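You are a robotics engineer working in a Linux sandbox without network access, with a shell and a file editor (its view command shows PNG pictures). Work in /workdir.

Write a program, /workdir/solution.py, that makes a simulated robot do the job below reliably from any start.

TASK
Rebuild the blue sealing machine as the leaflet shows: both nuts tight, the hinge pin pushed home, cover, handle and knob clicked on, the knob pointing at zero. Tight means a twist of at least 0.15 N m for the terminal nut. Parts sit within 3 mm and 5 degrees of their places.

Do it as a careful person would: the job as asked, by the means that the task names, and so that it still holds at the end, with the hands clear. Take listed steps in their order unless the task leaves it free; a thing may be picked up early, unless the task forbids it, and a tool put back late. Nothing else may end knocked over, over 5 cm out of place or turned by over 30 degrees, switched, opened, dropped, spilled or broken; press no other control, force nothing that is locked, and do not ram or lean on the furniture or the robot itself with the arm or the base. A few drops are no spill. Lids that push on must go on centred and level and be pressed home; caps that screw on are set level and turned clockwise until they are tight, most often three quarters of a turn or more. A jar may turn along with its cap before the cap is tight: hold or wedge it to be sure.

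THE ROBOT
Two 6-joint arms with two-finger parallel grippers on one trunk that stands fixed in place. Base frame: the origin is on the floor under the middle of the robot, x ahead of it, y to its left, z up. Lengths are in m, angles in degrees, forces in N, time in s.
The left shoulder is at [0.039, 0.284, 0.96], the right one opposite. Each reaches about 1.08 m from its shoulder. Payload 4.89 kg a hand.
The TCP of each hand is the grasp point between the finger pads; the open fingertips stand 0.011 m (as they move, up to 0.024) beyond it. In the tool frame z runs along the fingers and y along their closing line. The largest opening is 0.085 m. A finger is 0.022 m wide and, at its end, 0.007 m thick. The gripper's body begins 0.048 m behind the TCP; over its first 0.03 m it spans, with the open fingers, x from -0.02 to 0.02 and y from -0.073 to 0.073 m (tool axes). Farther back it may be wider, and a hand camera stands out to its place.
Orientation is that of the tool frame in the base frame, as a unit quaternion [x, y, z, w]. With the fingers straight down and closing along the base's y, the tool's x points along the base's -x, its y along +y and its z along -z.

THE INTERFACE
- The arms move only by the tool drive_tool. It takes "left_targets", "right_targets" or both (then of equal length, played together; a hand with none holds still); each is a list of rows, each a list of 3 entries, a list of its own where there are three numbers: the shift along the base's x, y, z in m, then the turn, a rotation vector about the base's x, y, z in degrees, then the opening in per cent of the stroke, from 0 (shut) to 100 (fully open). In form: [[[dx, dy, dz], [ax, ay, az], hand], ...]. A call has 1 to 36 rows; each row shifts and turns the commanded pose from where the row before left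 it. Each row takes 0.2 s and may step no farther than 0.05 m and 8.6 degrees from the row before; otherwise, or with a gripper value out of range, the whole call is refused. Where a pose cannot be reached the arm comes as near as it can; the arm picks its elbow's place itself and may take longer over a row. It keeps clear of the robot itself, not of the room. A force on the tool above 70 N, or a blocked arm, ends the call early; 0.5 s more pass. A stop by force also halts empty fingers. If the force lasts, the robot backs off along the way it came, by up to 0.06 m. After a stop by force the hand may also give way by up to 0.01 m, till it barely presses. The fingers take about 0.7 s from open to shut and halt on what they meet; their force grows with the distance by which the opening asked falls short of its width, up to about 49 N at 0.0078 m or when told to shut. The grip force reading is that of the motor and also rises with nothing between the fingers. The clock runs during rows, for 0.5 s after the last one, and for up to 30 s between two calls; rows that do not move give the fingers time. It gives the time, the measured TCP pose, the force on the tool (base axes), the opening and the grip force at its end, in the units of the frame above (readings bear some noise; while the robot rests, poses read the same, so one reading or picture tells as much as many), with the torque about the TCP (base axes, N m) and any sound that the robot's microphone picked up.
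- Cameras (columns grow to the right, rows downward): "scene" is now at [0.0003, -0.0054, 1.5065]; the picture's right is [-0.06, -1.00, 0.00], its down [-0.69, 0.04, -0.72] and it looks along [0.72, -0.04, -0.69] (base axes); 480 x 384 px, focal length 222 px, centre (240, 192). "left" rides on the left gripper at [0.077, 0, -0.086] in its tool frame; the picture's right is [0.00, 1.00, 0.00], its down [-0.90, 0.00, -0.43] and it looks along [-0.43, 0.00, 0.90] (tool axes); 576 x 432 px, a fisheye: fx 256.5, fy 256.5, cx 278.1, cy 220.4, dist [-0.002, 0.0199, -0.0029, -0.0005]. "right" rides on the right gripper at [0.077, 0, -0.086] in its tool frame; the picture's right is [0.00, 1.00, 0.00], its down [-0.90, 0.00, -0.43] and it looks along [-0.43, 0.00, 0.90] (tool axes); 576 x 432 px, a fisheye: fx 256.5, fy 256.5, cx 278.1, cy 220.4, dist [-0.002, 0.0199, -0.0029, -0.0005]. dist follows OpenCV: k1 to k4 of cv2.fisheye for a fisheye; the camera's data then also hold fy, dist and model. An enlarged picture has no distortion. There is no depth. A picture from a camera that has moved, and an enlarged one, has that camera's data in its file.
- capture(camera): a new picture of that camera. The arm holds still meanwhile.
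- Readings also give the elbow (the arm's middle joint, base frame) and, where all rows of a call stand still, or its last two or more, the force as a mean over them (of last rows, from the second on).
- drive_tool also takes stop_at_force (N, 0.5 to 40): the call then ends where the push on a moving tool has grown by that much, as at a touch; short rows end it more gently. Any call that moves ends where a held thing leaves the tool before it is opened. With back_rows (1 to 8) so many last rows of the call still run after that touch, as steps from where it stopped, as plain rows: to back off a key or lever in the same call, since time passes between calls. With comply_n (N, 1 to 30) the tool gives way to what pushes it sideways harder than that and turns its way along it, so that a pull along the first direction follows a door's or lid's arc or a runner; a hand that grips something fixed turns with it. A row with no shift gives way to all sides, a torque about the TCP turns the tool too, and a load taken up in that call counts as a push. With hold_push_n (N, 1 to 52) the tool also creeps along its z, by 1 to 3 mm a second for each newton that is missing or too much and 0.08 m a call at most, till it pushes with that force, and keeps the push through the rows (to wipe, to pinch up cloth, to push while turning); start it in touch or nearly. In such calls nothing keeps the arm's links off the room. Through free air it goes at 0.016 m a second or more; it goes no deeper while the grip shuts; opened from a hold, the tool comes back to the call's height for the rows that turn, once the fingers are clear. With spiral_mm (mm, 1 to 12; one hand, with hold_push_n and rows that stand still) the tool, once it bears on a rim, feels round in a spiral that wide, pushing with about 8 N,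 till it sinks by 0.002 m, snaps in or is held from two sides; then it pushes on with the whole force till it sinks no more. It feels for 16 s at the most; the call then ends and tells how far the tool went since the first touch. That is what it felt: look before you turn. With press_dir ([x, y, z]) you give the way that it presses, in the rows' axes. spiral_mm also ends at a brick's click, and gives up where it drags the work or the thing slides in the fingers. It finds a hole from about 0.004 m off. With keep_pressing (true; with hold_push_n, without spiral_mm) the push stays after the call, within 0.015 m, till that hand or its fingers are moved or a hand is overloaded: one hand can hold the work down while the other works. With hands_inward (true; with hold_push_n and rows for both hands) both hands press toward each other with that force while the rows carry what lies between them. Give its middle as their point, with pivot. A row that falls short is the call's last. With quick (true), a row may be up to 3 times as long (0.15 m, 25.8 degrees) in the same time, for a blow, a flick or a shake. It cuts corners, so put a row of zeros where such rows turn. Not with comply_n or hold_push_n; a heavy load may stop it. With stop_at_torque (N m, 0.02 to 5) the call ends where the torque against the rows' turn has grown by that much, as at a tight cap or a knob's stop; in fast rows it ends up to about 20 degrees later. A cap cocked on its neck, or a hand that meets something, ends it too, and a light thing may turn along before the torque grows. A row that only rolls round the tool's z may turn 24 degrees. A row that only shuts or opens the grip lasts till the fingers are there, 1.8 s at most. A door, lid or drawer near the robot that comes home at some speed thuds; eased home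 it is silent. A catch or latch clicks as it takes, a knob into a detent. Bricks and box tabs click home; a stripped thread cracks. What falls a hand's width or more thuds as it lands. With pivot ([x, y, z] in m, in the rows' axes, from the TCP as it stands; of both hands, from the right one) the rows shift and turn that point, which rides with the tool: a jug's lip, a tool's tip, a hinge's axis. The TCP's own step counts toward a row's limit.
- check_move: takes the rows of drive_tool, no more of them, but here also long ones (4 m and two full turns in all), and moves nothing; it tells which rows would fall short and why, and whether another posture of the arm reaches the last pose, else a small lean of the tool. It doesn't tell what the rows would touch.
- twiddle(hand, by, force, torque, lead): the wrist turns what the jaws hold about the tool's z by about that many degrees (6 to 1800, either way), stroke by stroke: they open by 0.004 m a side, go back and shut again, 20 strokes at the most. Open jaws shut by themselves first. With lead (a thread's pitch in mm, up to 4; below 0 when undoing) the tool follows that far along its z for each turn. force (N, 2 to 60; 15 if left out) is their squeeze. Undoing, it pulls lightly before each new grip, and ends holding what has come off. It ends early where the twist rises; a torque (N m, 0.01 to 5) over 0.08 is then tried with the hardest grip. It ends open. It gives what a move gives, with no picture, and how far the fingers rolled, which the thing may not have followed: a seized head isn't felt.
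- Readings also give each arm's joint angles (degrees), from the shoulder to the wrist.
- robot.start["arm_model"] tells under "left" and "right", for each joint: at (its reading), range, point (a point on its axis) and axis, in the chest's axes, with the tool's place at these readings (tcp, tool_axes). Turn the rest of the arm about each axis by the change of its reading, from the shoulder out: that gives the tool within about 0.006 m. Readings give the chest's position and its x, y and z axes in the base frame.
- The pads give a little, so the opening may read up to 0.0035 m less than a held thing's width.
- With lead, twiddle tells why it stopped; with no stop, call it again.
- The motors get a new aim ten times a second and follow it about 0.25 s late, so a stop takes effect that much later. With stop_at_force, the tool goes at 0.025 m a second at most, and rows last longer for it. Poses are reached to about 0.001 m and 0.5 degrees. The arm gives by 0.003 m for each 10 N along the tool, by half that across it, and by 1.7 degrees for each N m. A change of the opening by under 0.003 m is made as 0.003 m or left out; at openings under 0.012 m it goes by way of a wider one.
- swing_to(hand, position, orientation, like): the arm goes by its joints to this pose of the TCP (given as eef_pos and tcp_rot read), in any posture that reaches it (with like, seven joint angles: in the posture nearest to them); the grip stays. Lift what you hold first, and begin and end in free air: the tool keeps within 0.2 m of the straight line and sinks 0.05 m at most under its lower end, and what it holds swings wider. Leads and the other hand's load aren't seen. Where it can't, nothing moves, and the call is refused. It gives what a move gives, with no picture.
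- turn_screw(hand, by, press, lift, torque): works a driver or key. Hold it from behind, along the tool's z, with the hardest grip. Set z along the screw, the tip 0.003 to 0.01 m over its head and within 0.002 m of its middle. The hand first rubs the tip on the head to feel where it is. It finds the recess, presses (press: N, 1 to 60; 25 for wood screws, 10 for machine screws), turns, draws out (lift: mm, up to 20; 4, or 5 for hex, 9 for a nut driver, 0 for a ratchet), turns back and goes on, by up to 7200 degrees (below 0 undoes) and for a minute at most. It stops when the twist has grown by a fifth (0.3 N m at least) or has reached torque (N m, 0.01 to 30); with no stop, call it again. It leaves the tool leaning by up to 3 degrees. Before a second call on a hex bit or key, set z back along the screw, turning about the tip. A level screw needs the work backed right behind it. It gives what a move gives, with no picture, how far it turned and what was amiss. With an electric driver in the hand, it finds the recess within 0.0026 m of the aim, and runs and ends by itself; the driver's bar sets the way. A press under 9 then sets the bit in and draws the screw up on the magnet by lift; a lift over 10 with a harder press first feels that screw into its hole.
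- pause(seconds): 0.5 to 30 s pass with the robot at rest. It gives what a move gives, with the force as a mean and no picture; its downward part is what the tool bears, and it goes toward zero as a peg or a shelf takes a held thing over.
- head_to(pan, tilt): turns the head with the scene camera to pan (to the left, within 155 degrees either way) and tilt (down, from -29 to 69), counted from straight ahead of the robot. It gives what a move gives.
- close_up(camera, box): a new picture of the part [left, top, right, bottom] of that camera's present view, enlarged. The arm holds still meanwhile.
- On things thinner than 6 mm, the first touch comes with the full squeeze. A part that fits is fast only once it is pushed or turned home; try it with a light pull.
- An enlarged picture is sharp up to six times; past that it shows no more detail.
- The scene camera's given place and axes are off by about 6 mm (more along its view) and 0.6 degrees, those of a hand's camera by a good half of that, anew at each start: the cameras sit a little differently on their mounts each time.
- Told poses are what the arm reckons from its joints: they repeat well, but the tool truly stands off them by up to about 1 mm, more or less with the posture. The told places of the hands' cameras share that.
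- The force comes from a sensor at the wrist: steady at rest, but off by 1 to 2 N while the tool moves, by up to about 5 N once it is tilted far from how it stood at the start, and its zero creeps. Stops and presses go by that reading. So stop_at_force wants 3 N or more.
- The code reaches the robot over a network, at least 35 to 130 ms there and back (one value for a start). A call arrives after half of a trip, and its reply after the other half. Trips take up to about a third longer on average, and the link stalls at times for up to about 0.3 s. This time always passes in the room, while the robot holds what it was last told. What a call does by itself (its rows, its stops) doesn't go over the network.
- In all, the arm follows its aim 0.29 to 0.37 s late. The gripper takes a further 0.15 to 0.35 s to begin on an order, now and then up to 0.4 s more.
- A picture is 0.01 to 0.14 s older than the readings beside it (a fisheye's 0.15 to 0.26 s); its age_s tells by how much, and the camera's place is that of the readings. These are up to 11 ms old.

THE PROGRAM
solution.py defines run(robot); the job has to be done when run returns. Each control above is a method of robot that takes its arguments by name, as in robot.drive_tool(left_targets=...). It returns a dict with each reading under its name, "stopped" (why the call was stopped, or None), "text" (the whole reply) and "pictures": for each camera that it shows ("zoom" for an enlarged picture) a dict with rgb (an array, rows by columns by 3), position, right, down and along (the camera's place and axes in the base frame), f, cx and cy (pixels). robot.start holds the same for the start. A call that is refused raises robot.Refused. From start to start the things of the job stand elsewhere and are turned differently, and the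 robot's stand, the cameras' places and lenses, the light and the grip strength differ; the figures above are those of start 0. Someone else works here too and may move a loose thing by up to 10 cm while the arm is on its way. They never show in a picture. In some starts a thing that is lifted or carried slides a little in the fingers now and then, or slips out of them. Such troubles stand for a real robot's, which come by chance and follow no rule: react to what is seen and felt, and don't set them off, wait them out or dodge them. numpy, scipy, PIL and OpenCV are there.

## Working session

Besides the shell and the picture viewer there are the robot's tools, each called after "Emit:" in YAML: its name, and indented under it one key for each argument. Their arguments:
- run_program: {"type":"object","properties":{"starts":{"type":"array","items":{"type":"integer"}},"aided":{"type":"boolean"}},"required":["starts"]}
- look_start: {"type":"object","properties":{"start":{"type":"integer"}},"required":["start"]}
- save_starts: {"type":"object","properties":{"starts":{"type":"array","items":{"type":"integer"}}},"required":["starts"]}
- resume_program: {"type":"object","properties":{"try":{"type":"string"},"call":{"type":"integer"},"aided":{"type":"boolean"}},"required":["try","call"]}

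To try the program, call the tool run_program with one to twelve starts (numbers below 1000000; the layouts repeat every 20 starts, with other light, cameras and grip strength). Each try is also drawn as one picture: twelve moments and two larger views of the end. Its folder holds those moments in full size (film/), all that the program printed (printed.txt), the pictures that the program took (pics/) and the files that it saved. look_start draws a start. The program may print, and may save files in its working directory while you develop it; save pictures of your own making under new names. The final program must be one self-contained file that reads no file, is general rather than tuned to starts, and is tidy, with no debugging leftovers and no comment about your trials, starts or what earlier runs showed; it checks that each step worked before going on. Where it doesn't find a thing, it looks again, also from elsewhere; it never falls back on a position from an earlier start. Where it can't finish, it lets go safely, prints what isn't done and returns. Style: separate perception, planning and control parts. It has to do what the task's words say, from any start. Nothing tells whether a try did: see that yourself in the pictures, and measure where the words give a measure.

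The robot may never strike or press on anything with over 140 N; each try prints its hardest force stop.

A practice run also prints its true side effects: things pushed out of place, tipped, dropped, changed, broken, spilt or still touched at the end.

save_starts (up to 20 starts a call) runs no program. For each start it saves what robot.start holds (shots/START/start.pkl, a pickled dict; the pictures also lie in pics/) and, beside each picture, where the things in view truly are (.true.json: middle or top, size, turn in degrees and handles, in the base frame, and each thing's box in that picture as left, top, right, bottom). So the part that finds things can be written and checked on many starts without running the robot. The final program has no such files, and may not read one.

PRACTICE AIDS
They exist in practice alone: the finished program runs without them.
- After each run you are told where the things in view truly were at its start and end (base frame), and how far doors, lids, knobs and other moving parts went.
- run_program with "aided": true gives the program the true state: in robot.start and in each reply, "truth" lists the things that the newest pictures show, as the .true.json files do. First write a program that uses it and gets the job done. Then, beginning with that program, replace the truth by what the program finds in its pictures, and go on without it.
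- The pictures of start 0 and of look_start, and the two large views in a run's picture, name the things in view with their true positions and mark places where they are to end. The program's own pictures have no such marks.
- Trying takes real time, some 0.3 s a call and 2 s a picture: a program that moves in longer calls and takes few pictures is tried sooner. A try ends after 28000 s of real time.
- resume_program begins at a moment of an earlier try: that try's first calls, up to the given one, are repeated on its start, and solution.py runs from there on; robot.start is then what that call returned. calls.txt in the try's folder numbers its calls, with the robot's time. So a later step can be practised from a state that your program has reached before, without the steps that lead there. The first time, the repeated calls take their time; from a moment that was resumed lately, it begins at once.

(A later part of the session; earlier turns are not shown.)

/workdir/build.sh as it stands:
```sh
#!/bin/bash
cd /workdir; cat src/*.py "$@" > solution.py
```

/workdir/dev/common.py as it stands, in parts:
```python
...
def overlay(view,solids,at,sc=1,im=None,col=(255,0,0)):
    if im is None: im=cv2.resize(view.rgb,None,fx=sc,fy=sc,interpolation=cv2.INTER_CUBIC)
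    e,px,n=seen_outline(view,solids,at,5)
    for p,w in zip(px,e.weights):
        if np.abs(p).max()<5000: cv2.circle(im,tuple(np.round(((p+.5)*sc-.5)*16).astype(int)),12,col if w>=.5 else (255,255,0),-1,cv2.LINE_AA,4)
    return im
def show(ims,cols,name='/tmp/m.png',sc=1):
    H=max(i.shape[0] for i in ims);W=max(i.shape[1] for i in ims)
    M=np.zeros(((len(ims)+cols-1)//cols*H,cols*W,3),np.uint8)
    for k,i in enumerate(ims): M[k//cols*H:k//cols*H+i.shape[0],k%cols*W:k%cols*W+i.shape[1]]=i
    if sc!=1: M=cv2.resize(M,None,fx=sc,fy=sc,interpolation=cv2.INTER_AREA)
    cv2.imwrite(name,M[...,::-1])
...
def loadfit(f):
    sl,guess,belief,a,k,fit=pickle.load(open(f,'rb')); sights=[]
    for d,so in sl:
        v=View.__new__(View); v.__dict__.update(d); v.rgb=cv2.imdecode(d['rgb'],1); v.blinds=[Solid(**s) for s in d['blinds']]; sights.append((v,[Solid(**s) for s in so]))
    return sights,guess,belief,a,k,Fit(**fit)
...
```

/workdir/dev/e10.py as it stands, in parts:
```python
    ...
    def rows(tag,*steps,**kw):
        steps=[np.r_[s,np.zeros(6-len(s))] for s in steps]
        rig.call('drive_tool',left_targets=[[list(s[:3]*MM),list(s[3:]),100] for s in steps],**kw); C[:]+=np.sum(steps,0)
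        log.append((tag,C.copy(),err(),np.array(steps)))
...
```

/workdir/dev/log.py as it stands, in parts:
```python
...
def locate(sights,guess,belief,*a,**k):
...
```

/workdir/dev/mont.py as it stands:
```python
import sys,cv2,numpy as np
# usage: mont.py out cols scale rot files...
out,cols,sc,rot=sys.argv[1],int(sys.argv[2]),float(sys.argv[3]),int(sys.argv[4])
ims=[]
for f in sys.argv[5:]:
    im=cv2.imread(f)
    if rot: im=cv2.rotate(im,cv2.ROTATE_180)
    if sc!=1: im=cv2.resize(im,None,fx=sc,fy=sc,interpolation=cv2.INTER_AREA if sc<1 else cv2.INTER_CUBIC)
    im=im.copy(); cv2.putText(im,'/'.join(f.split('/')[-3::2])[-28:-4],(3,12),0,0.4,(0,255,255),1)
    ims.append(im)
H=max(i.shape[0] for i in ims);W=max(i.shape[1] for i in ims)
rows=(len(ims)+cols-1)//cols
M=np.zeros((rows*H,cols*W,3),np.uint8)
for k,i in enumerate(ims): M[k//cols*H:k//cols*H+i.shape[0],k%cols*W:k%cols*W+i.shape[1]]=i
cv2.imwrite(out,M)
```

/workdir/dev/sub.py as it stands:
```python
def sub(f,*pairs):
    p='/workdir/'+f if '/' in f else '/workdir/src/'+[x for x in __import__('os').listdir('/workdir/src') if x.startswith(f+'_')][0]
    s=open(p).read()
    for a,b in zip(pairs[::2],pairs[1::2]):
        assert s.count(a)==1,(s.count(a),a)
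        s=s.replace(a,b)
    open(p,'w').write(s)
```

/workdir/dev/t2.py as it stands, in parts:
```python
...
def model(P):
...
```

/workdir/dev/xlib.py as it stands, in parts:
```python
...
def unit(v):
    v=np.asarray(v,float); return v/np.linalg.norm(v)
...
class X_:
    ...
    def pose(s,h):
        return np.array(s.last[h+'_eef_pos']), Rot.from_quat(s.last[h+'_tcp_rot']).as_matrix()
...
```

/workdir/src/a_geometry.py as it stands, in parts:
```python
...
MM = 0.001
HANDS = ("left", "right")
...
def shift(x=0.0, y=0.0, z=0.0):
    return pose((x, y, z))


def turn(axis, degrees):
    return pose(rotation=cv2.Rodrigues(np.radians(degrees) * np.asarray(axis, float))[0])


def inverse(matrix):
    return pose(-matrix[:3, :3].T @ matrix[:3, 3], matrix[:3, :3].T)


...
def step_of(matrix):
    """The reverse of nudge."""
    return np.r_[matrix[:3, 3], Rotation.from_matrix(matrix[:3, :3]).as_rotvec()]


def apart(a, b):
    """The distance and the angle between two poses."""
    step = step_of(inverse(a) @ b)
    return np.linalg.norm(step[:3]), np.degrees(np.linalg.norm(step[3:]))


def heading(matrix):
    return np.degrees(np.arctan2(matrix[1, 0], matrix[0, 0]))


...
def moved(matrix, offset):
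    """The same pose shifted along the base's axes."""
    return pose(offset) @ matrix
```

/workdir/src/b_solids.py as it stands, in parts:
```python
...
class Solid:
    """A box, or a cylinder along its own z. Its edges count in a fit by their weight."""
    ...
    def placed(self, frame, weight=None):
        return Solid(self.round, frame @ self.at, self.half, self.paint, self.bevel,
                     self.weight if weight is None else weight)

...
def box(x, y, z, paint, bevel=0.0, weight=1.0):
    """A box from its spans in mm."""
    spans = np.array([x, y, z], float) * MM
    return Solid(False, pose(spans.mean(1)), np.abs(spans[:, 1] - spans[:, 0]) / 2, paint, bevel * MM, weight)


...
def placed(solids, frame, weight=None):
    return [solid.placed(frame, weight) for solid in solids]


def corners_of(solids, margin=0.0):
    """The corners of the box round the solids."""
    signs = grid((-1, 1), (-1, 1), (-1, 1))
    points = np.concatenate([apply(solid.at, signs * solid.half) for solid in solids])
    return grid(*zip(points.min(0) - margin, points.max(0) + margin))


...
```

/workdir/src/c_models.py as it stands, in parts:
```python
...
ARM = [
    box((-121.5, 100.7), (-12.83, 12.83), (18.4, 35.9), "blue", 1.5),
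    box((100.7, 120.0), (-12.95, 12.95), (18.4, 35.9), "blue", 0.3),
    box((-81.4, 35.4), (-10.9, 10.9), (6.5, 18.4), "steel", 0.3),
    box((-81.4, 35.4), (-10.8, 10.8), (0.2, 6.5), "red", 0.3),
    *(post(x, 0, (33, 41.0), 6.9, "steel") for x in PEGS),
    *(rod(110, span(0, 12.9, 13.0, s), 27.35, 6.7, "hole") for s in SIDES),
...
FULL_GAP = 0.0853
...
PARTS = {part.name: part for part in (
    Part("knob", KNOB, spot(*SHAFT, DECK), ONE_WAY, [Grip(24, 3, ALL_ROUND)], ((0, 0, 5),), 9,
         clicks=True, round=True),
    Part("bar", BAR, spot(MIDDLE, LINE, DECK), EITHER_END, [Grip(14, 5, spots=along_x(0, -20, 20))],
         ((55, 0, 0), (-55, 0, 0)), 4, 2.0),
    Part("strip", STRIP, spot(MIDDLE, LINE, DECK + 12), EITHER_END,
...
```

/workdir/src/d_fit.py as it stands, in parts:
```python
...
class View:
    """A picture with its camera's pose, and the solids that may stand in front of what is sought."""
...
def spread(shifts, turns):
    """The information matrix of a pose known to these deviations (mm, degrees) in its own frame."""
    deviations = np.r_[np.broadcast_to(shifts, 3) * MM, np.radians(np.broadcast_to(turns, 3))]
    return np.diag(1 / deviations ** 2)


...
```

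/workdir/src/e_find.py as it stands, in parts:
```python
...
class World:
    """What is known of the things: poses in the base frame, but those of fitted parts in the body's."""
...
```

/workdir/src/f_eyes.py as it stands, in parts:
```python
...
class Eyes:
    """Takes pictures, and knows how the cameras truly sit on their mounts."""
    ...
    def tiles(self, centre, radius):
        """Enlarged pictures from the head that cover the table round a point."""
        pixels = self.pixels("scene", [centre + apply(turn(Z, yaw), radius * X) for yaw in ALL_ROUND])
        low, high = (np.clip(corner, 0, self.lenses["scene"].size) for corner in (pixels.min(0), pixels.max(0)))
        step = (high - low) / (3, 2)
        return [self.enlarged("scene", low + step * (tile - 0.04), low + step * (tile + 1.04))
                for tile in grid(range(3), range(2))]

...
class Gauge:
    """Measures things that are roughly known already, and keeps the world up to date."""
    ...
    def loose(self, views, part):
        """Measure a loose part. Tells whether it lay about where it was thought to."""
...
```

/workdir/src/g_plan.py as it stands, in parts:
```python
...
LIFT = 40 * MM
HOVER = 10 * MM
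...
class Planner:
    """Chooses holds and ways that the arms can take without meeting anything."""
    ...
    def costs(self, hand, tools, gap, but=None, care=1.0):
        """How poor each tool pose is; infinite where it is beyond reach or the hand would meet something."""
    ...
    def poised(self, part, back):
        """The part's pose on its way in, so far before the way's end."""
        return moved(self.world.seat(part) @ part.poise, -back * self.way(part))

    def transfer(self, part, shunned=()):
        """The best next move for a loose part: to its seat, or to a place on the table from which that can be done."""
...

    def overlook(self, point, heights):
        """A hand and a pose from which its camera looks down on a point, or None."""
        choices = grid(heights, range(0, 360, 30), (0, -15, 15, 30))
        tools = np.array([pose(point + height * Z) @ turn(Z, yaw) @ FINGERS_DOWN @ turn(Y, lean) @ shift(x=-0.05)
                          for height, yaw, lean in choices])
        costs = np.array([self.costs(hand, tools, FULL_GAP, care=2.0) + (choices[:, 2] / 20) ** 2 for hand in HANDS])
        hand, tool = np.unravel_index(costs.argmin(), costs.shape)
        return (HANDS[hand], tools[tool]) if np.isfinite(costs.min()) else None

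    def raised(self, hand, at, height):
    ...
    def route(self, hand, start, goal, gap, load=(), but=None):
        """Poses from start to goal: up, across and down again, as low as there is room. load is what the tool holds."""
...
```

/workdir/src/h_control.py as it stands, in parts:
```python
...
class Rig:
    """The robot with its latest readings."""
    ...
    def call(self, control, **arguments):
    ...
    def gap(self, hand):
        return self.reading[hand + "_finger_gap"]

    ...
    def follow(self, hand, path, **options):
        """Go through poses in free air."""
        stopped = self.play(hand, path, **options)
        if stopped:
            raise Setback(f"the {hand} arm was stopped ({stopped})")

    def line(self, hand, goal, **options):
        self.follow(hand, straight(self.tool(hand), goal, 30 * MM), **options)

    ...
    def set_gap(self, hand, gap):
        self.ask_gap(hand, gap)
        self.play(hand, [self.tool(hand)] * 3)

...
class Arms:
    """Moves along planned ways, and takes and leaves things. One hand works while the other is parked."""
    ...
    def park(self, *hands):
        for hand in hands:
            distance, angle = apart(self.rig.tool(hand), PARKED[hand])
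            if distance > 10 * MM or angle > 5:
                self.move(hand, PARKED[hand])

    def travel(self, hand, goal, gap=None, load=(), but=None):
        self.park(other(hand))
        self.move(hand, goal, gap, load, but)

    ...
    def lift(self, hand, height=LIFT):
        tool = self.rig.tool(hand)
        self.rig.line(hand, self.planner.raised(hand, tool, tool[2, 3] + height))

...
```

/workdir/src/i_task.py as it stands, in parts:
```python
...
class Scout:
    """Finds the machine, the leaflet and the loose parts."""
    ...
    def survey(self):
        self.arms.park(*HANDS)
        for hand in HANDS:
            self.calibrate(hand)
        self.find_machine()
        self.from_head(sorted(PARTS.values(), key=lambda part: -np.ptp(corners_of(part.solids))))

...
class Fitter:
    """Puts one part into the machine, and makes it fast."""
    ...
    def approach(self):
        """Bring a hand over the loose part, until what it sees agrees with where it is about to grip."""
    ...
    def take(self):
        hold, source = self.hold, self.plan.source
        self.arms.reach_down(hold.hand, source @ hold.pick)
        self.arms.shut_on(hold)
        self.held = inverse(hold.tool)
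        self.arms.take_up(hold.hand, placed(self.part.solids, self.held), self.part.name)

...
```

```bash
cd /workdir
cp -r src src_ctx5
python3 - <<'E'
exec(open('/workdir/dev/sub.py').read())
sub('c','''    box((100.7, 120.0), (-12.95, 12.95), (18.4, 35.9), "blue", 0.3),
''','''    box((100.7, 120.0), (-12.95, 12.95), (18.4, 35.9), "blue", 0.3, 2.0),
    box((99.6, 100.7), (-11, 11), (35.9, 35.95), "black", 0, 2.0),
''','''(33, 41.0), 6.9, "steel") for''','''(33, 41.0), 6.9, "steel", 0, 0.4) for''')
E
cat > dev/t30.py <<'E'
exec(open('/workdir/dev/common.py').read())
import glob,sys
ims=[]
for f in sorted(glob.glob('/workdir/runs/036_*/f*_held.pkl')+glob.glob('/workdir/runs/036_*/f*_loose.pkl')+glob.glob('/workdir/runs/029_*/f*_loose.pkl')+glob.glob('/workdir/runs/029_*/f*_held.pkl')):
    sights,guess,belief,a,k,fit=loadfit(f); so=sights[0][1]
    if len(so)!=8 or so[0].paint!='blue': continue
    T=so[0].at@inverse(ARM[0].at); s2=[(v,placed(ARM,T)) for v,_ in sights]
    if 'held' in f:
        if a[0][0]!=4: continue
        belief=spread((8,.3,2.4),(.2,3,.4)); a=((12,0,4),(0,3,0))
    g=locate(s2,guess,belief,*a,**k)
    print(f[14:-4],'old',(step_of(inverse(guess)@fit.at)*U).round(1),'%.2f'%fit.support,'new',(step_of(inverse(guess)@g.at)*U).round(1),'%.2f %d'%(g.support,g.count))
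    if 'held' in f: ims.append(overlay(s2[1][0],s2[1][1],g.at)[200:520,130:450])
show(ims,4)
E
./build.sh; sed -n 1,15p dev/common.py; python3 dev/t30.py
```

```text
import pickle,sys,glob,json,time,os
for f in sorted(glob.glob('/workdir/src/*.py')): exec(compile(open(f).read(),f,'exec'))
np.set_printoptions(suppress=True,precision=3,linewidth=200)
def overlay(view,solids,at,sc=1,im=None,col=(255,0,0)):
    if im is None: im=cv2.resize(view.rgb,None,fx=sc,fy=sc,interpolation=cv2.INTER_CUBIC)
    e,px,n=seen_outline(view,solids,at,5)
    for p,w in zip(px,e.weights):
        if np.abs(p).max()<5000: cv2.circle(im,tuple(np.round(((p+.5)*sc-.5)*16).astype(int)),12,col if w>=.5 else (255,255,0),-1,cv2.LINE_AA,4)
    return im
def show(ims,cols,name='/tmp/m.png',sc=1):
    H=max(i.shape[0] for i in ims);W=max(i.shape[1] for i in ims)
    M=np.zeros(((len(ims)+cols-1)//cols*H,cols*W,3),np.uint8)
    for k,i in enumerate(ims): M[k//cols*H:k//cols*H+i.shape[0],k%cols*W:k%cols*W+i.shape[1]]=i
    if sc!=1: M=cv2.resize(M,None,fx=sc,fy=sc,interpolation=cv2.INTER_AREA)
    cv2.imwrite(name,M[...,::-1])
029_start11/f050_loose old [ 4.8 -0.   1.5  0.  -0.1  0.1] 0.93 new [-0.6 -0.   2.5 -0.   0.   0.1] 0.93 155
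029_start11/f051_loose old [-5.1  0.1  1.3  0.   0.2  0. ] 0.89 new [-5.2  0.1  1.2  0.   0.1 -0. ] 0.89 159
029_start11/f052_loose old [-0.3  0.2 -0.2  0.   0.1 -0. ] 0.89 new [-0.3  0.2 -0.2  0.   0.  -0. ] 0.89 163
036_start1/f048_loose old [-2.9 -3.7  0.4  0.  -0.   0.4] 0.97 new [-3.1 -3.7  0.4  0.  -0.1  0.4] 0.92 148
036_start1/f049_loose old [-0.1  0.1  0.2 -0.   0.   0. ] 0.97 new [-0.2  0.   0.2  0.  -0.   0. ] 0.87 142
036_start1/f051_held old [-0.1 -0.4 -1.1  0.1  0.6 -0.3] 0.88 new [-0.  -0.4 -1.3  0.1  1.  -0.3] 0.82 365
036_start12/f049_loose old [-0.7 -0.8  0.9  0.  -0.  -0.2] 0.96 new [-0.8 -0.8  0.8  0.  -0.1 -0.2] 0.91 155
036_start12/f050_loose old [ 0.2  0.3 -0.1  0.   0.  -0. ] 0.95 new [-0.1  0.3 -0.   0.  -0.1 -0. ] 0.89 144
036_start12/f052_held old [ 0.1  0.2 -0.4  0.   0.1  0.1] 0.91 new [ 0.1  0.3 -0.7  0.   0.4  0.1] 0.83 372
036_start2/f058_loose old [ 3.6 -0.3 -0.3 -0.  -0.1 -0.2] 0.90 new [-1.  -0.3  0.9  0.  -0.1 -0.2] 0.86 136
036_start2/f059_loose old [-4.1 -0.2  1.3  0.   0.   0. ] 0.97 new [-4.8 -0.2  0.9  0.  -0.   0. ] 0.88 130
036_start2/f060_loose old [ 0.   0.1  0.   0.   0.  -0. ] 0.94 new [-0.5  0.2 -0.2  0.  -0.1 -0. ] 0.88 132
036_start2/f062_held old [ 0.3 -0.  -1.8  0.  -0.2 -0.1] 0.81 new [ 0.6 -0.1 -0.3  0.1 -0.4  0. ] 0.74 356
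036_start3/f055_loose old [ 0.9  1.7 -1.9  0.  -0.  -0.2] 0.94 new [ 0.7  1.7 -1.8 -0.  -0.1 -0.2] 0.86 155
036_start3/f056_loose old [ 0.   0.1 -0.1  0.  -0.  -0. ] 0.93 new [-0.3  0.1 -0.   0.  -0.1 -0. ] 0.85 140
036_start3/f058_held old [-0.3  0.1 -1.2 -0.   0.2 -0.2] 0.83 new [-0.3  0.2 -0.4  0.  -0.4 -0.1] 0.74 388
036_start6/f048_loose old [-0.1  0.7  1.7  0.   0.  -0.2] 0.95 new [-0.2  0.7  1.7  0.  -0.  -0.2] 0.92 157
036_start6/f049_loose old [ 0.3  0.1  0.1  0.   0.  -0. ] 0.95 new [ 0.1  0.1  0.1  0.  -0.1 -0. ] 0.91 159
036_start6/f051_held old [-4.5  0.3 -1.  -0.   0.8 -0.1] 0.76 new [-0.   0.4 -1.3 -0.   0.8 -0.1] 0.73 330
036_start7/f051_loose old [-2.  -2.1  1.9  0.  -0.  -0. ] 0.89 new [-1.1 -2.1  2.5  0.  -0.1 -0. ] 0.85 159
036_start7/f052_loose old [ 6.5  0.1 -0.5  0.  -0.1  0. ] 0.87 new [ 0.9  0.1  0.3  0.  -0.1  0. ] 0.88 151
036_start7/f053_loose old [-0.9 -0.   0.1  0.  -0.1 -0. ] 0.90 new [-5.8  0.   1.3  0.  -0.1 -0. ] 0.87 146
036_start7/f055_held old [1.9 0.1 0.3 0.  0.3 0. ] 0.77 new [ 4.9  0.2 -0.3 -0.   0.8  0.1] 0.68 356
036_start7/f058_held old [ 2.2  0.2  0.3 -0.   0.8 -0. ] 0.81 new [ 3.6  0.2 -0.3 -0.   1.3  0.1] 0.72 350
036_start7/f061_loose old [1.1 0.  0.7 0.  0.  0. ] 0.88 new [-0.4  0.  -0.4  0.   0.   0. ] 0.77 155
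036_start7/f062_loose old [ 6.6  0.2  0.1 -0.  -0.   0. ] 0.81 new [-1.6  0.2 -0.5 -0.  -0.   0.1] 0.78 148
036_start7/f063_loose old [ 0.3  0.1  0.3 -0.   0.   0. ] 0.80 new [-8.1  0.1 -0.5 -0.  -0.1  0.1] 0.77 144
036_start7/f065_held old [ 0.3 -0.1 -1.8  0.  -0.6 -0.2] 0.69 new [ 9.1 -0.1 -2.1 -0.  -0.3 -0.2] 0.69 344
036_start7/f068_loose old [-6.8  0.1  0.2  0.  -0.1  0. ] 0.88 new [-6.7  0.1  0.2  0.  -0.   0. ] 0.86 151
036_start7/f069_loose old [ 7.3  0.1  0.6 -0.  -0.1 -0.1] 0.81 new [ 0.2  0.1  0.4 -0.  -0.  -0. ] 0.78 144
036_start7/f070_loose old [ 0.7  0.1  0.5 -0.  -0.   0. ] 0.85 new [-6.9  0.   0.  -0.   0.   0.1] 0.82 140
036_start7/f072_held old [ 3.6  0.2 -1.2 -0.  -0.6 -0.2] 0.66 new [ 6.9  0.3 -1.4 -0.  -0.2 -0.1] 0.69 346
036_start8/f048_loose old [ 0.4 -0.4  0.8  0.  -0.1 -0.3] 0.96 new [ 0.2 -0.4  0.8  0.  -0.2 -0.3] 0.86 155
036_start8/f049_loose old [ 0.  0.  0. -0. -0.  0.] 0.94 new [ 0.1  0.  -0.   0.  -0.   0. ] 0.83 156
036_start8/f051_held old [-4.6  0.2 -1.  -0.   1.   0. ] 0.78 new [ 0.2  0.2 -1.4 -0.   0.8 -0. ] 0.76 334
036_start8/f054_held old [ 0.  -0.1 -1.4 -0.   1.4  0.1] 0.80 new [-0.1 -0.1 -0.6 -0.   0.3  0. ] 0.74 334
```

View /tmp/m.png

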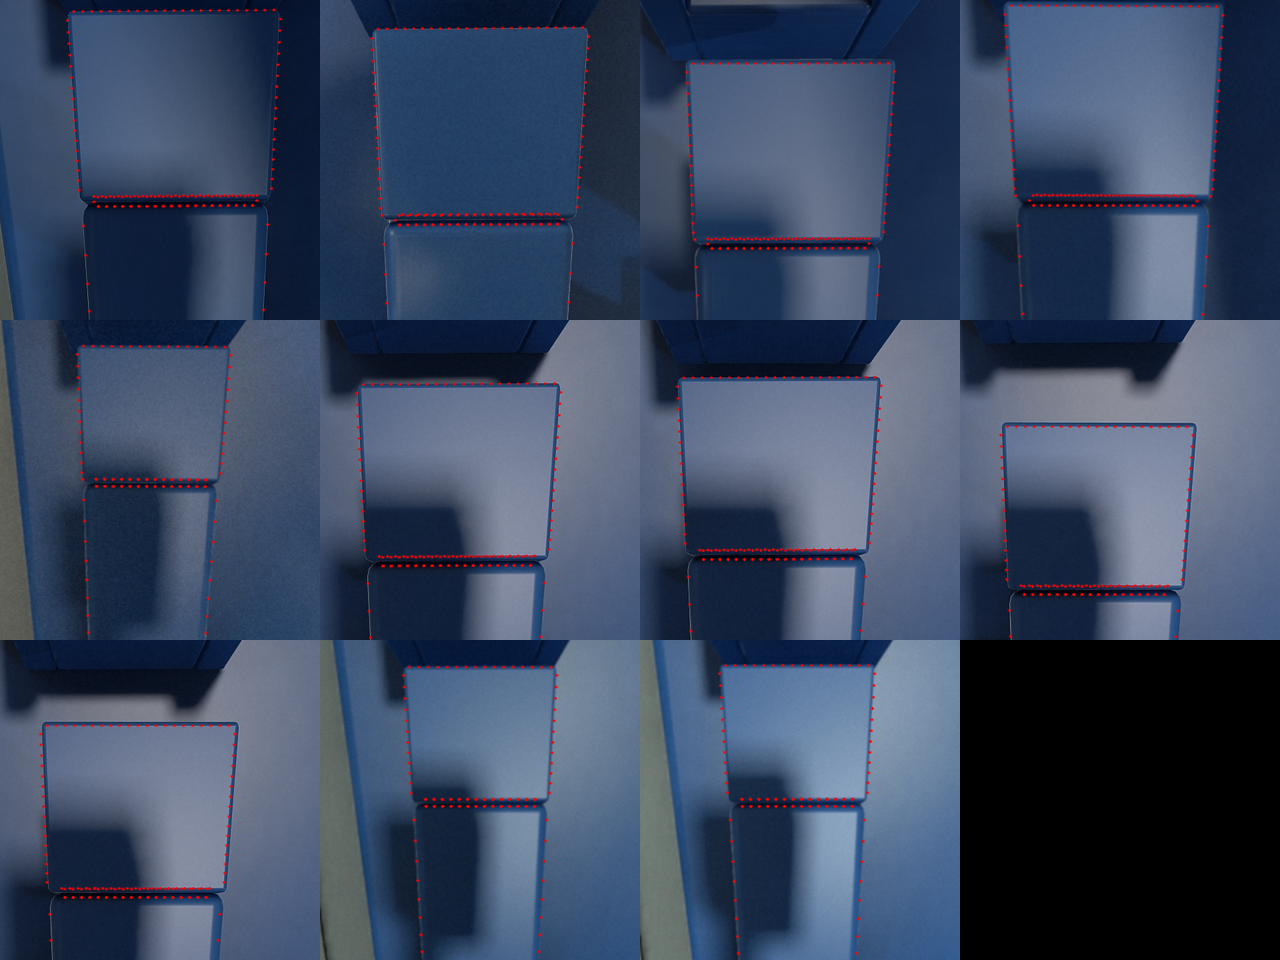

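```bash
cd /workdir && python3 - <<'E'
exec(open('/workdir/dev/sub.py').read())
sub('c','"blue", 0.3, 2.0),','"blue", 0.3),','(35.9, 35.95), "black", 0, 2.0)','(35.9, 35.95), "black")')
sub('g','''    def overlook(self, point, heights):
        """A hand and a pose from which its camera looks down on a point, or None."""''','''    def overlook(self, point, heights, asides=(0,)):
        """A hand, and poses side by side from which its camera looks down on a point; or None."""''',
'''        costs = np.array([self.costs(hand, tools, FULL_GAP, care=2.0) + (choices[:, 2] / 20) ** 2 for hand in HANDS])
        hand, tool = np.unravel_index(costs.argmin(), costs.shape)
        return (HANDS[hand], tools[tool]) if np.isfinite(costs.min()) else None
''','''        costs = np.max([[self.costs(hand, tools @ shift(y=aside), FULL_GAP, care=2.0) for hand in HANDS]
                        for aside in asides], axis=0) + (choices[:, 2] / 20) ** 2
        hand, best = np.unravel_index(costs.argmin(), costs.shape)
        return (HANDS[hand], *(tools[best] @ shift(y=aside) for aside in asides)) if np.isfinite(costs.min()) else None
''')
E
cat > dev/e60.py <<'E'


import pickle as _p
def run(robot):
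    rig, world = Rig(robot), World()
    arms = Arms(rig, Planner(robot.start, world)); eyes=Eyes(rig); gauge=Gauge(eyes, world); planner=arms.planner
    scout = Scout(arms, gauge); scout.survey()
    rng=np.random.default_rng(int(robot.start['left_eef_pos'][0]*1e4+robot.start['right_eef_pos'][2]*1e4))
    N={'knob':'knob','bar':'insulating bar','strip':'heating strip','first nut':'terminal nut','second nut':'terminal nut','cover':'strip cover','arm':'pressing arm','pin':'hinge pin','handle':'arm handle'}
    pk=lambda v:dict(v.__dict__,rgb=cv2.imencode('.png',v.rgb)[1],_tones={},blinds=[s.__dict__ for s in v.blinds])
    for name,part in PARTS.items():
      try:
        F=Fitter(scout,part); F.approach(); F.take(); hand=F.hold.hand; load=placed(part.solids,F.held)
        mode=rng.random()
        goal=(planner.poised(part,part.depth*MM+HOVER) if F.plan.stage is None else moved(F.plan.stage,LIFT*Z))@F.plan.alike@inverse(F.held)
        path=planner.route(hand,rig.tool(hand),goal,rig.gap(hand),load,name)
        if mode<.45:
            k=min(len(path)-1,int(rng.integers(1,6))); rig.follow(hand,path[:k]); t=rig.tool(hand)
            ax=X if not part.round else unit(np.r_[rng.normal(size=2),0])
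            g=moved(t@turn(ax,rng.choice([-1,1])*rng.uniform(45,62)),.02*Z)
            if np.isfinite(planner.costs(hand,g[None],FULL_GAP,name)[0]) and not part.rest: rig.line(hand,g)
            rig.set_gap(hand,FULL_GAP); near=rig.tool(hand)[:3,3]; rig.line(hand,moved(t,.03*Z))
        else:
            k=int(rng.integers(0,max(len(path)-2,1))); rows=[];last=rig.tool(hand); near=path[min(k+1,len(path)-1)][:3,3]
            for i,at in enumerate(path[:k+3]):
                rows.append([(at[:3,3]-last[:3,3]).tolist(),Rotation.from_matrix(at[:3,:3]@last[:3,:3].T).as_rotvec(degrees=True).tolist(),0 if i<k else 100]); last=at
            for f in range(0,len(rows),36): rig.call('drive_tool',**{hand+'_targets':rows[f:f+36]})
            rig.set_gap(hand,FULL_GAP); arms.lift(hand)
        del world.loose[name]
        arms.park(*HANDS); seen=[]
        c0=rig.call
        def c(*a,**k):
            r=c0(*a,**k); seen.extend(r.get('truth') or []); return r
        rig.call=c; tiles=eyes.tiles(world.body[:3,3],.55); rig.call=c0
        ts=[t for t in seen if N[name] in t['name'] and all(np.linalg.norm(np.array(t['centre'])[:2]-world.loose[o][:2,3])>.012 for o in world.loose if 'nut' in o and 'nut' in name)]
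        t=min(ts,key=lambda t:np.linalg.norm(np.array(t['centre'])[:2]-near[:2]),default=None)
        print(name,'mode %.2f k %d/%d'%(mode,k,len(path)),t and (t['centre'],t['yaw'],t.get('tilt'),t['foot_top_z'],'away %.0f'%(1000*np.linalg.norm(np.array(t['centre'])[:2]-near[:2]))))
        views=[]
        if t and t['centre'][2]>.7:
            P=np.array(t['centre'])+rng.normal(0,.004,3); o=planner.overlook(P,(.10,.14,.19),(-.055,.055))
            for tool in o[1:] if o else []:
                arms.travel(o[0],tool,FULL_GAP); views+=gauge.views(o[0],[P],np.abs(corners_of(part.solids)[:,:2]).max()*.8+20*MM)
        _p.dump(dict(name=name,truth=t,near=near,world=world.__dict__,tiles=[pk(v) for v in tiles],views=[pk(v) for v in views]),open('drop_%s.pkl'%name.replace(' ','_'),'wb'))
        if views: world.loose[name]=pose(np.r_[t['centre'][:2],t['foot_top_z'][0]+(.008 if name=='pin' else 0)])@turn(Z,t['yaw'])
      except Setback as s:
        print(name,'setback',s)
        for h in HANDS: rig.set_gap(h,FULL_GAP)
        arms.park(*HANDS)
E
./build.sh dev/e60.py; ls resume.txt
```

```text
ls: cannot access 'resume.txt': No such file or directory
```

Emit:
run_program:
  starts: [9,10,15,16,17,18,19,5]
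  aided: true

```text
start 9: the program ran to its end; ended at 333 s after 237 calls; force stops 0; side effects: none; picture: runs/037_start9/film.png
truly, at the start (base frame, m): sealing machine body middle [0.799, -0.035, 0.781], turned -44.0 degrees; insulating bar middle [0.491, 0.088, 0.736], turned -28.0 degrees; heating strip middle [0.689, -0.069, 0.748], turned -49.0 degrees; pressing arm middle [0.835, -0.251, 0.751], turned -46.0 degrees; hinge pin middle [0.944, -0.151, 0.755], turned -52.0 degrees; terminal nut middle [0.711, 0.161, 0.736], turned -40.0 degrees; terminal nut middle [0.67, 0.191, 0.736], turned 158.0 degrees; strip cover middle [0.551, 0.167, 0.738], turned -47.0 degrees; arm handle middle [0.73, 0.278, 0.737], turned 175.0 degrees; timer knob middle [1.002, -0.216, 0.738], turned 173.0 degrees; leaflet middle [0.948, 0.103, 0.863], turned -49.0 degrees; strip rest middle [0.689, -0.069, 0.738], turned -49.0 degrees
truly, at the end (base frame, m): 
knob mode 0.27 k 1/28 ([0.998, -0.244, 0.742], -168.0, 101, [0.727, 0.758], 'away 23')
bar mode 0.47 k 14/31 ([0.653, 0.054, 0.736], -124.0, 0, [0.73, 0.742], 'away 8')
strip mode 0.89 k 3/27 ([0.708, -0.066, 0.742], -37.0, 6, [0.73, 0.754], 'away 18')
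first nut mode 0.32 k 4/11 None
second nut mode 0.43 k 5/12 None
cover mode 0.94 k 3/27 None
arm mode 0.75 k 2/14 None
pin mode 0.09 k 1/10 None
handle setback the fingers did not get hold of it

start 10: the program ran to its end; ended at 354 s after 237 calls; force stops 0; side effects: none; picture: runs/037_start10/film.png
truly, at the start (base frame, m): sealing machine body middle [0.817, -0.078, 0.781], turned -47.0 degrees; insulating bar middle [0.541, 0.061, 0.736], turned 116.0 degrees; heating strip middle [0.631, -0.109, 0.748], turned -49.0 degrees; pressing arm middle [0.862, -0.299, 0.751], turned -58.0 degrees; hinge pin middle [1.021, -0.188, 0.755], turned -57.0 degrees; terminal nut middle [0.61, 0.154, 0.736], turned -95.0 degrees; terminal nut middle [0.694, 0.074, 0.736], turned -110.0 degrees; strip cover middle [0.562, 0.125, 0.738], turned -51.0 degrees; arm handle middle [0.751, 0.304, 0.737], turned 109.0 degrees; timer knob middle [0.949, -0.258, 0.738], turned -164.0 degrees; strip rest middle [0.631, -0.109, 0.738], turned -49.0 degrees
truly, at the end (base frame, m): 
knob mode 0.31 k 4/22 ([0.957, -0.239, 0.738], 152.0, 0, [0.73, 0.746], 'away 37')
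bar mode 0.57 k 10/27 None
strip mode 0.26 k 4/28 None
first nut setback it is nowhere in sight
second nut mode 0.59 k 3/15 None
cover mode 0.27 k 3/28 None
arm mode 0.16 k 5/15 None
pin mode 0.17 k 4/11 None
handle setback the fingers did not get hold of it

start 15: the program ran to its end; ended at 442 s after 284 calls; force stops 0; side effects: none; picture: runs/037_start15/film.png
truly, at the start (base frame, m): sealing machine body middle [0.847, -0.008, 0.781], turned -94.0 degrees; insulating bar middle [0.698, 0.201, 0.736], turned 95.0 degrees; heating strip middle [0.722, 0.033, 0.748], turned -113.0 degrees; pressing arm middle [0.71, -0.213, 0.751], turned 72.0 degrees; hinge pin middle [0.819, -0.189, 0.755], turned -86.0 degrees; terminal nut middle [0.965, 0.246, 0.736], turned -66.0 degrees; terminal nut middle [0.788, 0.207, 0.736], turned 164.0 degrees; strip cover middle [0.84, 0.26, 0.738], turned -89.0 degrees; arm handle middle [0.894, 0.237, 0.737], turned 85.0 degrees; timer knob middle [0.899, -0.289, 0.738], turned -106.0 degrees; strip rest middle [0.722, 0.033, 0.738], turned -113.0 degrees; pin rest middle [0.819, -0.189, 0.743], turned -86.0 degrees
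truly, at the end (base frame, m): 
knob mode 0.07 k 5/23 ([0.826, -0.241, 0.742], 25.0, 90, [0.725, 0.759], 'away 8')
bar mode 0.23 k 5/33 ([0.727, 0.177, 0.736], 57.0, 0, [0.73, 0.742], 'away 7')
strip setback it is nowhere in sight
first nut mode 0.98 k 19/24 ([0.816, 0.169, 0.736], 156.0, 0, [0.73, 0.743], 'away 79')
second nut mode 0.98 k 11/15 ([0.864, -0.032, 0.789], 64.0, 180, [0.783, 0.796], 'away 30')
cover mode 0.14 k 4/31 None
arm mode 0.69 k 29/37 None
pin mode 1.00 k 7/10 None
handle setback the fingers did not get hold of it

start 16: the program ran to its end; ended at 373 s after 287 calls; force stops 0; side effects: none; picture: runs/037_start16/film.png
truly, at the start (base frame, m): sealing machine body middle [0.86, 0.032, 0.781], turned -91.0 degrees; insulating bar middle [0.744, 0.228, 0.736], turned -178.0 degrees; heating strip middle [0.722, 0.044, 0.748], turned -94.0 degrees; pressing arm middle [0.743, -0.206, 0.751], turned -98.0 degrees; hinge pin middle [0.836, -0.221, 0.755], turned -111.0 degrees; terminal nut middle [0.898, 0.361, 0.736], turned 93.0 degrees; terminal nut middle [0.892, 0.258, 0.736], turned 123.0 degrees; strip cover middle [0.78, 0.319, 0.738], turned -69.0 degrees; arm handle middle [1.009, 0.336, 0.737], turned -148.0 degrees; timer knob middle [1.005, -0.229, 0.738], turned -136.0 degrees; strip rest middle [0.722, 0.044, 0.738], turned -94.0 degrees
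truly, at the end (base frame, m): sealing machine body middle [0.86, 0.032, 0.781], turned -91.0 degrees; insulating bar middle [0.739, 0.27, 0.736], turned 152.0 degrees; heating strip middle [0.762, 0.045, 0.732], turned -93.0 degrees; pressing arm middle [0.748, -0.211, 0.751], turned -97.0 degrees; hinge pin middle [0.845, -0.186, 0.736], turned -105.0 degrees; terminal nut middle [0.849, 0.235, 0.736], turned 98.0 degrees; terminal nut middle [0.851, 0.362, 0.742], turned 130.0 degrees; strip cover middle [0.794, 0.313, 0.738], turned -75.0 degrees; arm handle middle [1.043, 0.353, 0.737], turned -149.0 degrees
knob mode 0.15 k 3/33 ([1.046, -0.225, 0.738], -12.0, 180, [0.73, 0.746], 'away 87')
bar mode 0.17 k 5/21 ([0.739, 0.27, 0.736], 152.0, 180, [0.73, 0.742], 'away 72')
strip mode 0.06 k 1/32 ([0.762, 0.045, 0.732], -93.0, 0, [0.73, 0.734], 'away 4')
first nut mode 0.65 k 13/16 ([0.851, 0.362, 0.742], 130.0, 90, [0.727, 0.756], 'away 219')
second nut mode 0.95 k 8/18 ([0.849, 0.235, 0.736], 98.0, 180, [0.73, 0.743], 'away 87')
cover mode 0.06 k 4/33 ([0.794, 0.313, 0.738], -75.0, 0, [0.73, 0.746], 'away 1')
arm mode 0.70 k 6/29 ([0.748, -0.211, 0.751], -97.0, 0, [0.73, 0.772], 'away 25')
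pin mode 0.17 k 5/11 ([0.845, -0.186, 0.736], -105.0, 8, [0.724, 0.749], 'away 27')
handle setback the fingers did not get hold of it

start 17: the program ran to its end; ended at 335 s after 244 calls; force stops 0; side effects: none; picture: runs/037_start17/film.png
truly, at the start (base frame, m): sealing machine body middle [0.847, 0.076, 0.781], turned -82.0 degrees; insulating bar middle [0.685, 0.047, 0.736], turned 92.0 degrees; heating strip middle [0.724, 0.112, 0.748], turned -87.0 degrees; pressing arm middle [0.855, -0.206, 0.751], turned -2.0 degrees; hinge pin middle [0.83, -0.126, 0.755], turned -106.0 degrees; terminal nut middle [1.01, 0.376, 0.736], turned -78.0 degrees; terminal nut middle [0.841, 0.29, 0.736], turned 120.0 degrees; strip cover middle [0.708, 0.339, 0.738], turned 95.0 degrees; arm handle middle [0.819, 0.38, 0.737], turned -12.0 degrees; timer knob middle [0.922, -0.287, 0.738], turned -104.0 degrees; pin rest middle [0.83, -0.126, 0.743], turned -106.0 degrees; strip rest middle [0.724, 0.112, 0.738], turned -87.0 degrees; year block middle [0.803, -0.379, 0.753], turned -87.0 degrees; day block middle [0.858, -0.376, 0.753], turned -87.0 degrees
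truly, at the end (base frame, m): 
knob mode 0.73 k 15/25 ([0.737, -0.159, 0.738], 74.0, 180, [0.73, 0.746], 'away 152')
bar mode 0.23 k 2/28 ([0.762, 0.002, 0.737], 64.0, 90, [0.73, 0.744], 'away 66')
strip mode 0.79 k 0/27 ([0.757, 0.11, 0.732], -93.0, 0, [0.73, 0.734], 'away 4')
first nut mode 0.39 k 4/15 None
second nut mode 0.49 k 0/19 None
cover mode 0.85 k 20/28 None
arm mode 0.03 k 3/53 None
pin mode 0.04 k 2/11 ([0.802, -0.112, 0.75], -110.0, 27, [0.728, 0.772], 'away 18')
handle setback the fingers did not get hold of it

start 18: the program ran to its end; ended at 316 s after 232 calls; force stops 0; side effects: none; picture: runs/037_start18/film.png
truly, at the start (base frame, m): sealing machine body middle [0.785, -0.031, 0.781], turned -84.0 degrees; insulating bar middle [0.616, 0.261, 0.736], turned -90.0 degrees; heating strip middle [0.643, 0.021, 0.748], turned -97.0 degrees; pressing arm middle [0.67, -0.223, 0.751], turned -78.0 degrees; hinge pin middle [0.778, -0.244, 0.755], turned -62.0 degrees; terminal nut middle [0.761, 0.283, 0.736], turned -7.0 degrees; terminal nut middle [0.768, 0.172, 0.736], turned 79.0 degrees; strip cover middle [0.685, 0.193, 0.738], turned -86.0 degrees; arm handle middle [0.834, 0.28, 0.737], turned -157.0 degrees; timer knob middle [0.778, -0.321, 0.738], turned -50.0 degrees; year block middle [0.739, -0.467, 0.753], turned -87.0 degrees; pin rest middle [0.778, -0.244, 0.743], turned -62.0 degrees; day block middle [0.794, -0.465, 0.753], turned -87.0 degrees; month block middle [0.741, -0.522, 0.753], turned -87.0 degrees; strip rest middle [0.643, 0.021, 0.738], turned -97.0 degrees; month block middle [0.796, -0.52, 0.753], turned -87.0 degrees
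truly, at the end (base frame, m): sealing machine body middle [0.785, -0.031, 0.781], turned -84.0 degrees; insulating bar middle [0.65, 0.21, 0.736], turned -91.0 degrees; heating strip middle [0.695, 0.015, 0.765], turned -111.0 degrees; pressing arm middle [0.668, -0.249, 0.743], turned -70.0 degrees; hinge pin middle [0.756, -0.266, 0.75], turned -65.0 degrees; terminal nut middle [0.784, 0.219, 0.736], turned -52.0 degrees; terminal nut middle [0.762, 0.236, 0.736], turned -146.0 degrees; strip cover middle [0.851, 0.205, 0.743], turned -87.0 degrees; arm handle middle [0.8, 0.265, 0.737], turned -155.0 degrees; timer knob middle [0.763, -0.31, 0.738], turned -120.0 degrees
knob mode 0.74 k 4/23 ([0.763, -0.31, 0.738], -120.0, 180, [0.73, 0.746], 'away 65')
bar setback no hand can take it where it lies
strip mode 0.73 k 5/26 ([0.695, 0.015, 0.765], -111.0, 90, [0.73, 0.8], 'away 11')
first nut mode 0.50 k 6/16 ([0.784, 0.22, 0.736], -55.0, 180, [0.73, 0.743], 'away 31')
second nut mode 0.41 k 5/12 ([0.794, 0.248, 0.736], -149.0, 180, [0.73, 0.743], 'away 151')
cover mode 0.44 k 3/28 None
arm mode 0.37 k 1/14 None
pin mode 0.73 k 1/10 None
handle setback the fingers did not get hold of it

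start 19: the program ran to its end; ended at 397 s after 276 calls; force stops 0; side effects: none; picture: runs/037_start19/film.png
truly, at the start (base frame, m): sealing machine body middle [0.849, -0.072, 0.781], turned -99.0 degrees; insulating bar middle [0.691, 0.187, 0.736], turned -96.0 degrees; heating strip middle [0.728, -0.017, 0.748], turned -83.0 degrees; pressing arm middle [0.704, -0.254, 0.751], turned -113.0 degrees; hinge pin middle [0.828, -0.25, 0.755], turned -97.0 degrees; terminal nut middle [0.75, 0.136, 0.736], turned -144.0 degrees; terminal nut middle [0.905, 0.092, 0.736], turned -162.0 degrees; strip cover middle [0.763, 0.23, 0.738], turned 92.0 degrees; arm handle middle [0.885, 0.201, 0.737], turned -91.0 degrees; timer knob middle [0.859, -0.351, 0.738], turned 11.0 degrees; pin rest middle [0.828, -0.251, 0.743], turned -97.0 degrees; year block middle [0.727, -0.52, 0.753], turned -96.0 degrees; day block middle [0.782, -0.526, 0.753], turned -96.0 degrees; strip rest middle [0.728, -0.017, 0.738], turned -83.0 degrees; month block middle [0.722, -0.575, 0.753], turned -96.0 degrees; month block middle [0.777, -0.581, 0.753], turned -96.0 degrees
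truly, at the end (base frame, m): sealing machine body middle [0.849, -0.072, 0.781], turned -99.0 degrees; insulating bar middle [0.729, 0.181, 0.736], turned -94.0 degrees; heating strip middle [0.756, -0.02, 0.732], turned -86.0 degrees; pressing arm middle [0.93, -0.064, 0.749], turned -99.0 degrees; hinge pin middle [0.809, -0.244, 0.739], turned -21.0 degrees; terminal nut middle [0.824, 0.046, 0.785], turned 89.0 degrees; terminal nut middle [0.902, 0.097, 0.736], turned -167.0 degrees; strip cover middle [0.773, 0.23, 0.743], turned 98.0 degrees; arm handle middle [0.892, 0.151, 0.737], turned -82.0 degrees; timer knob middle [0.859, -0.3, 0.738], turned -42.0 degrees
knob mode 0.58 k 1/23 ([0.859, -0.3, 0.738], -42.0, 180, [0.73, 0.746], 'away 52')
bar mode 0.34 k 3/13 ([0.73, 0.181, 0.736], -95.0, 0, [0.73, 0.742], 'away 3')
strip mode 0.10 k 1/10 ([0.756, -0.02, 0.732], -86.0, 0, [0.73, 0.734], 'away 4')
first nut mode 0.70 k 0/11 ([0.902, 0.097, 0.736], -167.0, 0, [0.73, 0.743], 'away 8')
second nut mode 0.92 k 14/30 ([0.824, 0.046, 0.785], 89.0, 180, [0.779, 0.792], 'away 50')
cover mode 0.83 k 4/24 ([0.773, 0.23, 0.743], 98.0, 90, [0.73, 0.757], 'away 21')
arm mode 0.64 k 22/26 ([0.93, -0.064, 0.749], -99.0, 149, [0.724, 0.774], 'away 64')
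pin mode 0.56 k 3/10 ([0.809, -0.244, 0.739], -21.0, 171, [0.73, 0.748], 'away 29')
handle setback the fingers did not get hold of it

start 5: the program ran to its end; ended at 396 s after 287 calls; force stops 0; side effects: bs pad on the floor; picture: runs/037_start5/film.png
truly, at the start (base frame, m): sealing machine body middle [0.812, -0.003, 0.781], turned 84.0 degrees; insulating bar middle [0.645, -0.02, 0.736], turned -106.0 degrees; heating strip middle [0.712, 0.001, 0.748], turned -97.0 degrees; pressing arm middle [0.686, -0.235, 0.751], turned -90.0 degrees; hinge pin middle [0.792, -0.251, 0.755], turned -125.0 degrees; terminal nut middle [0.869, 0.3, 0.736], turned 38.0 degrees; terminal nut middle [0.927, 0.178, 0.736], turned 85.0 degrees; strip cover middle [0.806, 0.246, 0.738], turned -86.0 degrees; arm handle middle [0.947, 0.246, 0.737], turned -106.0 degrees; timer knob middle [0.824, -0.389, 0.738], turned 168.0 degrees; year block middle [0.702, -0.48, 0.753], turned -96.0 degrees; pin rest middle [0.791, -0.251, 0.743], turned -125.0 degrees; day block middle [0.756, -0.486, 0.753], turned -96.0 degrees; month block middle [0.696, -0.534, 0.753], turned -96.0 degrees; month block middle [0.75, -0.54, 0.753], turned -96.0 degrees; type board middle [0.723, -0.537, 0.734], turned -96.0 degrees
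truly, at the end (base frame, m): sealing machine body middle [0.812, -0.003, 0.781], turned 84.0 degrees; insulating bar middle [0.396, -0.123, 0.006], turned 23.0 degrees; heating strip middle [0.733, -0.003, 0.738], turned -98.0 degrees; pressing arm middle [0.667, -0.258, 0.743], turned -63.0 degrees; hinge pin middle [0.855, 0.041, 0.785], turned 25.0 degrees; terminal nut middle [0.723, 0.082, 0.741], turned 24.0 degrees; terminal nut middle [0.803, 0.056, 0.81], turned -12.0 degrees; strip cover middle [0.769, 0.227, 0.738], turned -79.0 degrees; arm handle middle [0.921, 0.25, 0.737], turned -97.0 degrees; timer knob middle [0.844, -0.3, 0.742], turned 3.0 degrees; strip rest middle [0.711, 0.001, 0.738], turned -97.0 degrees; leaflet middle [0.984, -0.132, 0.863], turned -101.0 degrees
knob mode 0.48 k 5/17 ([0.844, -0.3, 0.742], 3.0, 90, [0.729, 0.755], 'away 45')
bar mode 0.18 k 4/29 ([0.396, -0.123, 0.006], 23.0, 180, [0.0, 0.012], 'away 253')
strip mode 0.08 k 1/7 ([0.733, -0.003, 0.738], -98.0, 90, [0.73, 0.746], 'away 1')
first nut mode 0.50 k 12/26 ([0.723, 0.082, 0.741], 24.0, 90, [0.729, 0.754], 'away 7')
second nut mode 0.49 k 19/22 ([0.803, 0.056, 0.81], -12.0, 20, [0.8, 0.82], 'away 2')
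cover mode 0.38 k 4/32 ([0.769, 0.227, 0.738], -79.0, 0, [0.73, 0.746], 'away 25')
arm mode 0.30 k 1/34 ([0.667, -0.258, 0.743], -63.0, 90, [0.73, 0.756], 'away 45')
pin mode 0.78 k 26/40 ([0.855, 0.041, 0.785], 25.0, 12, [0.772, 0.798], 'away 34')
handle mode 0.28 k 2/34 ([0.921, 0.25, 0.737], -97.0, 0, [0.73, 0.745], 'away 3')
```

```bash
cd /workdir && tail -14 runs/037_start19/calls.txt | cut -c1-260; ls runs/037_start19/pics | tail -6; ls runs/037_start10/pics | wc -l; ls runs/037_start10/pics | grep true | head -3
```

```text
263 373.6 s drive_tool
264 378.5 s drive_tool
265 379.5 s drive_tool
266 380.6 s pause
267 380.7 s capture
268 381.8 s drive_tool
269 382.9 s pause
270 383.0 s capture
271 384.9 s drive_tool
272 387.0 s drive_tool
273 389.3 s drive_tool
274 390.7 s drive_tool
275 395.9 s drive_tool
276 396.8 s drive_tool
296_zoom.json
296_zoom.png
302_left.json
302_left.png
306_left.json
306_left.png
184
```

```bash
cd /workdir && python3 dev/mont.py /tmp/m.png 3 1 0 runs/037_start19/pics/306_left.png $(ls runs/037_start18/pics/*left.png | tail -1) $(ls runs/037_start9/pics/*left.png | tail -1); cat > dev/t31.py <<'E'
exec(open('/workdir/dev/common.py').read())
def mkview(d):
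    v=View.__new__(View); v.__dict__.update(d); v.rgb=cv2.imdecode(d['rgb'],1); v.blinds=[Solid(**s) for s in d['blinds']]; return v
def loaddrop(f):
    d=pickle.load(open(f,'rb')); d['tiles']=[mkview(v) for v in d['tiles']]; d['views']=[mkview(v) for v in d['views']]; d['world']=World(**d['world']); return d
E
cat > /tmp/a.py <<'E'
exec(open('/workdir/dev/t31.py').read())
for s,n,f in((19,'handle','pin'),(18,'handle','pin'),(18,'bar','knob')):
    d=loaddrop(f'/workdir/runs/037_start{s}/drop_{f}.pkl'); st=pickle.load(open(f'/workdir/shots/{s}/start.pkl','rb')); P=Planner(st,d['world'])
    r=P.transfer(PARTS[n]); print({k:(v[:3,3].round(3),round(heading(v))) for k,v in d['world'].loose.items()})
    if r: H=r.hold; print(H.hand,H.width,'lean %.0f yaw %.0f at'%(np.degrees(np.arcsin(H.tool[:3,2]@H.anchor[:3,0])),heading(H.anchor)),H.anchor[:3,3],apart(H.tool,H.pick))
E
python3 /tmp/a.py
```

```text
{'handle': (array([0.886, 0.201, 0.73 ]), 89), 'knob': (array([ 0.859, -0.3  ,  0.73 ]), -42), 'bar': (array([0.73 , 0.181, 0.73 ]), -95), 'strip': (array([ 0.756, -0.02 ,  0.73 ]), -86), 'first nut': (array([0.902, 0.097, 0.73 ]), -167), 'second nut': (array([0.824, 0.046, 0.779]), 89), 'cover': (array([0.773, 0.23 , 0.73 ]), 98), 'arm': (array([ 0.93 , -0.064,  0.724]), -99)}
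left 0.0678 lean 10 yaw 90 at [0.    0.    0.019] (np.float64(0.0026938421470124835), np.float64(13.0))
{'handle': (array([0.834, 0.279, 0.73 ]), 23), 'knob': (array([ 0.763, -0.31 ,  0.73 ]), -120), 'strip': (array([0.695, 0.015, 0.73 ]), -111), 'first nut': (array([0.784, 0.22 , 0.73 ]), -55), 'second nut': (array([0.794, 0.248, 0.73 ]), -149)}
left 0.0678 lean 10 yaw 90 at [0.    0.    0.019] (np.float64(0.0026938421470124835), np.float64(13.0))
{'arm': (array([ 0.67 , -0.223,  0.731]), -78), 'strip': (array([0.644, 0.021, 0.745]), 83), 'bar': (array([0.616, 0.261, 0.73 ]), 90), 'cover': (array([0.684, 0.193, 0.73 ]), 94), 'handle': (array([0.834, 0.279, 0.73 ]), 23), 'pin': (array([ 0.78 , -0.245,  0.754]), -63), 'first nut': (array([0.76 , 0.283, 0.73 ]), -4), 'second nut': (array([0.768, 0.172, 0.73 ]), 6)}
left 0.014 lean 0 yaw 0 at [0.   0.   0.01] (np.float64(0.0), np.float64(0.0))
```

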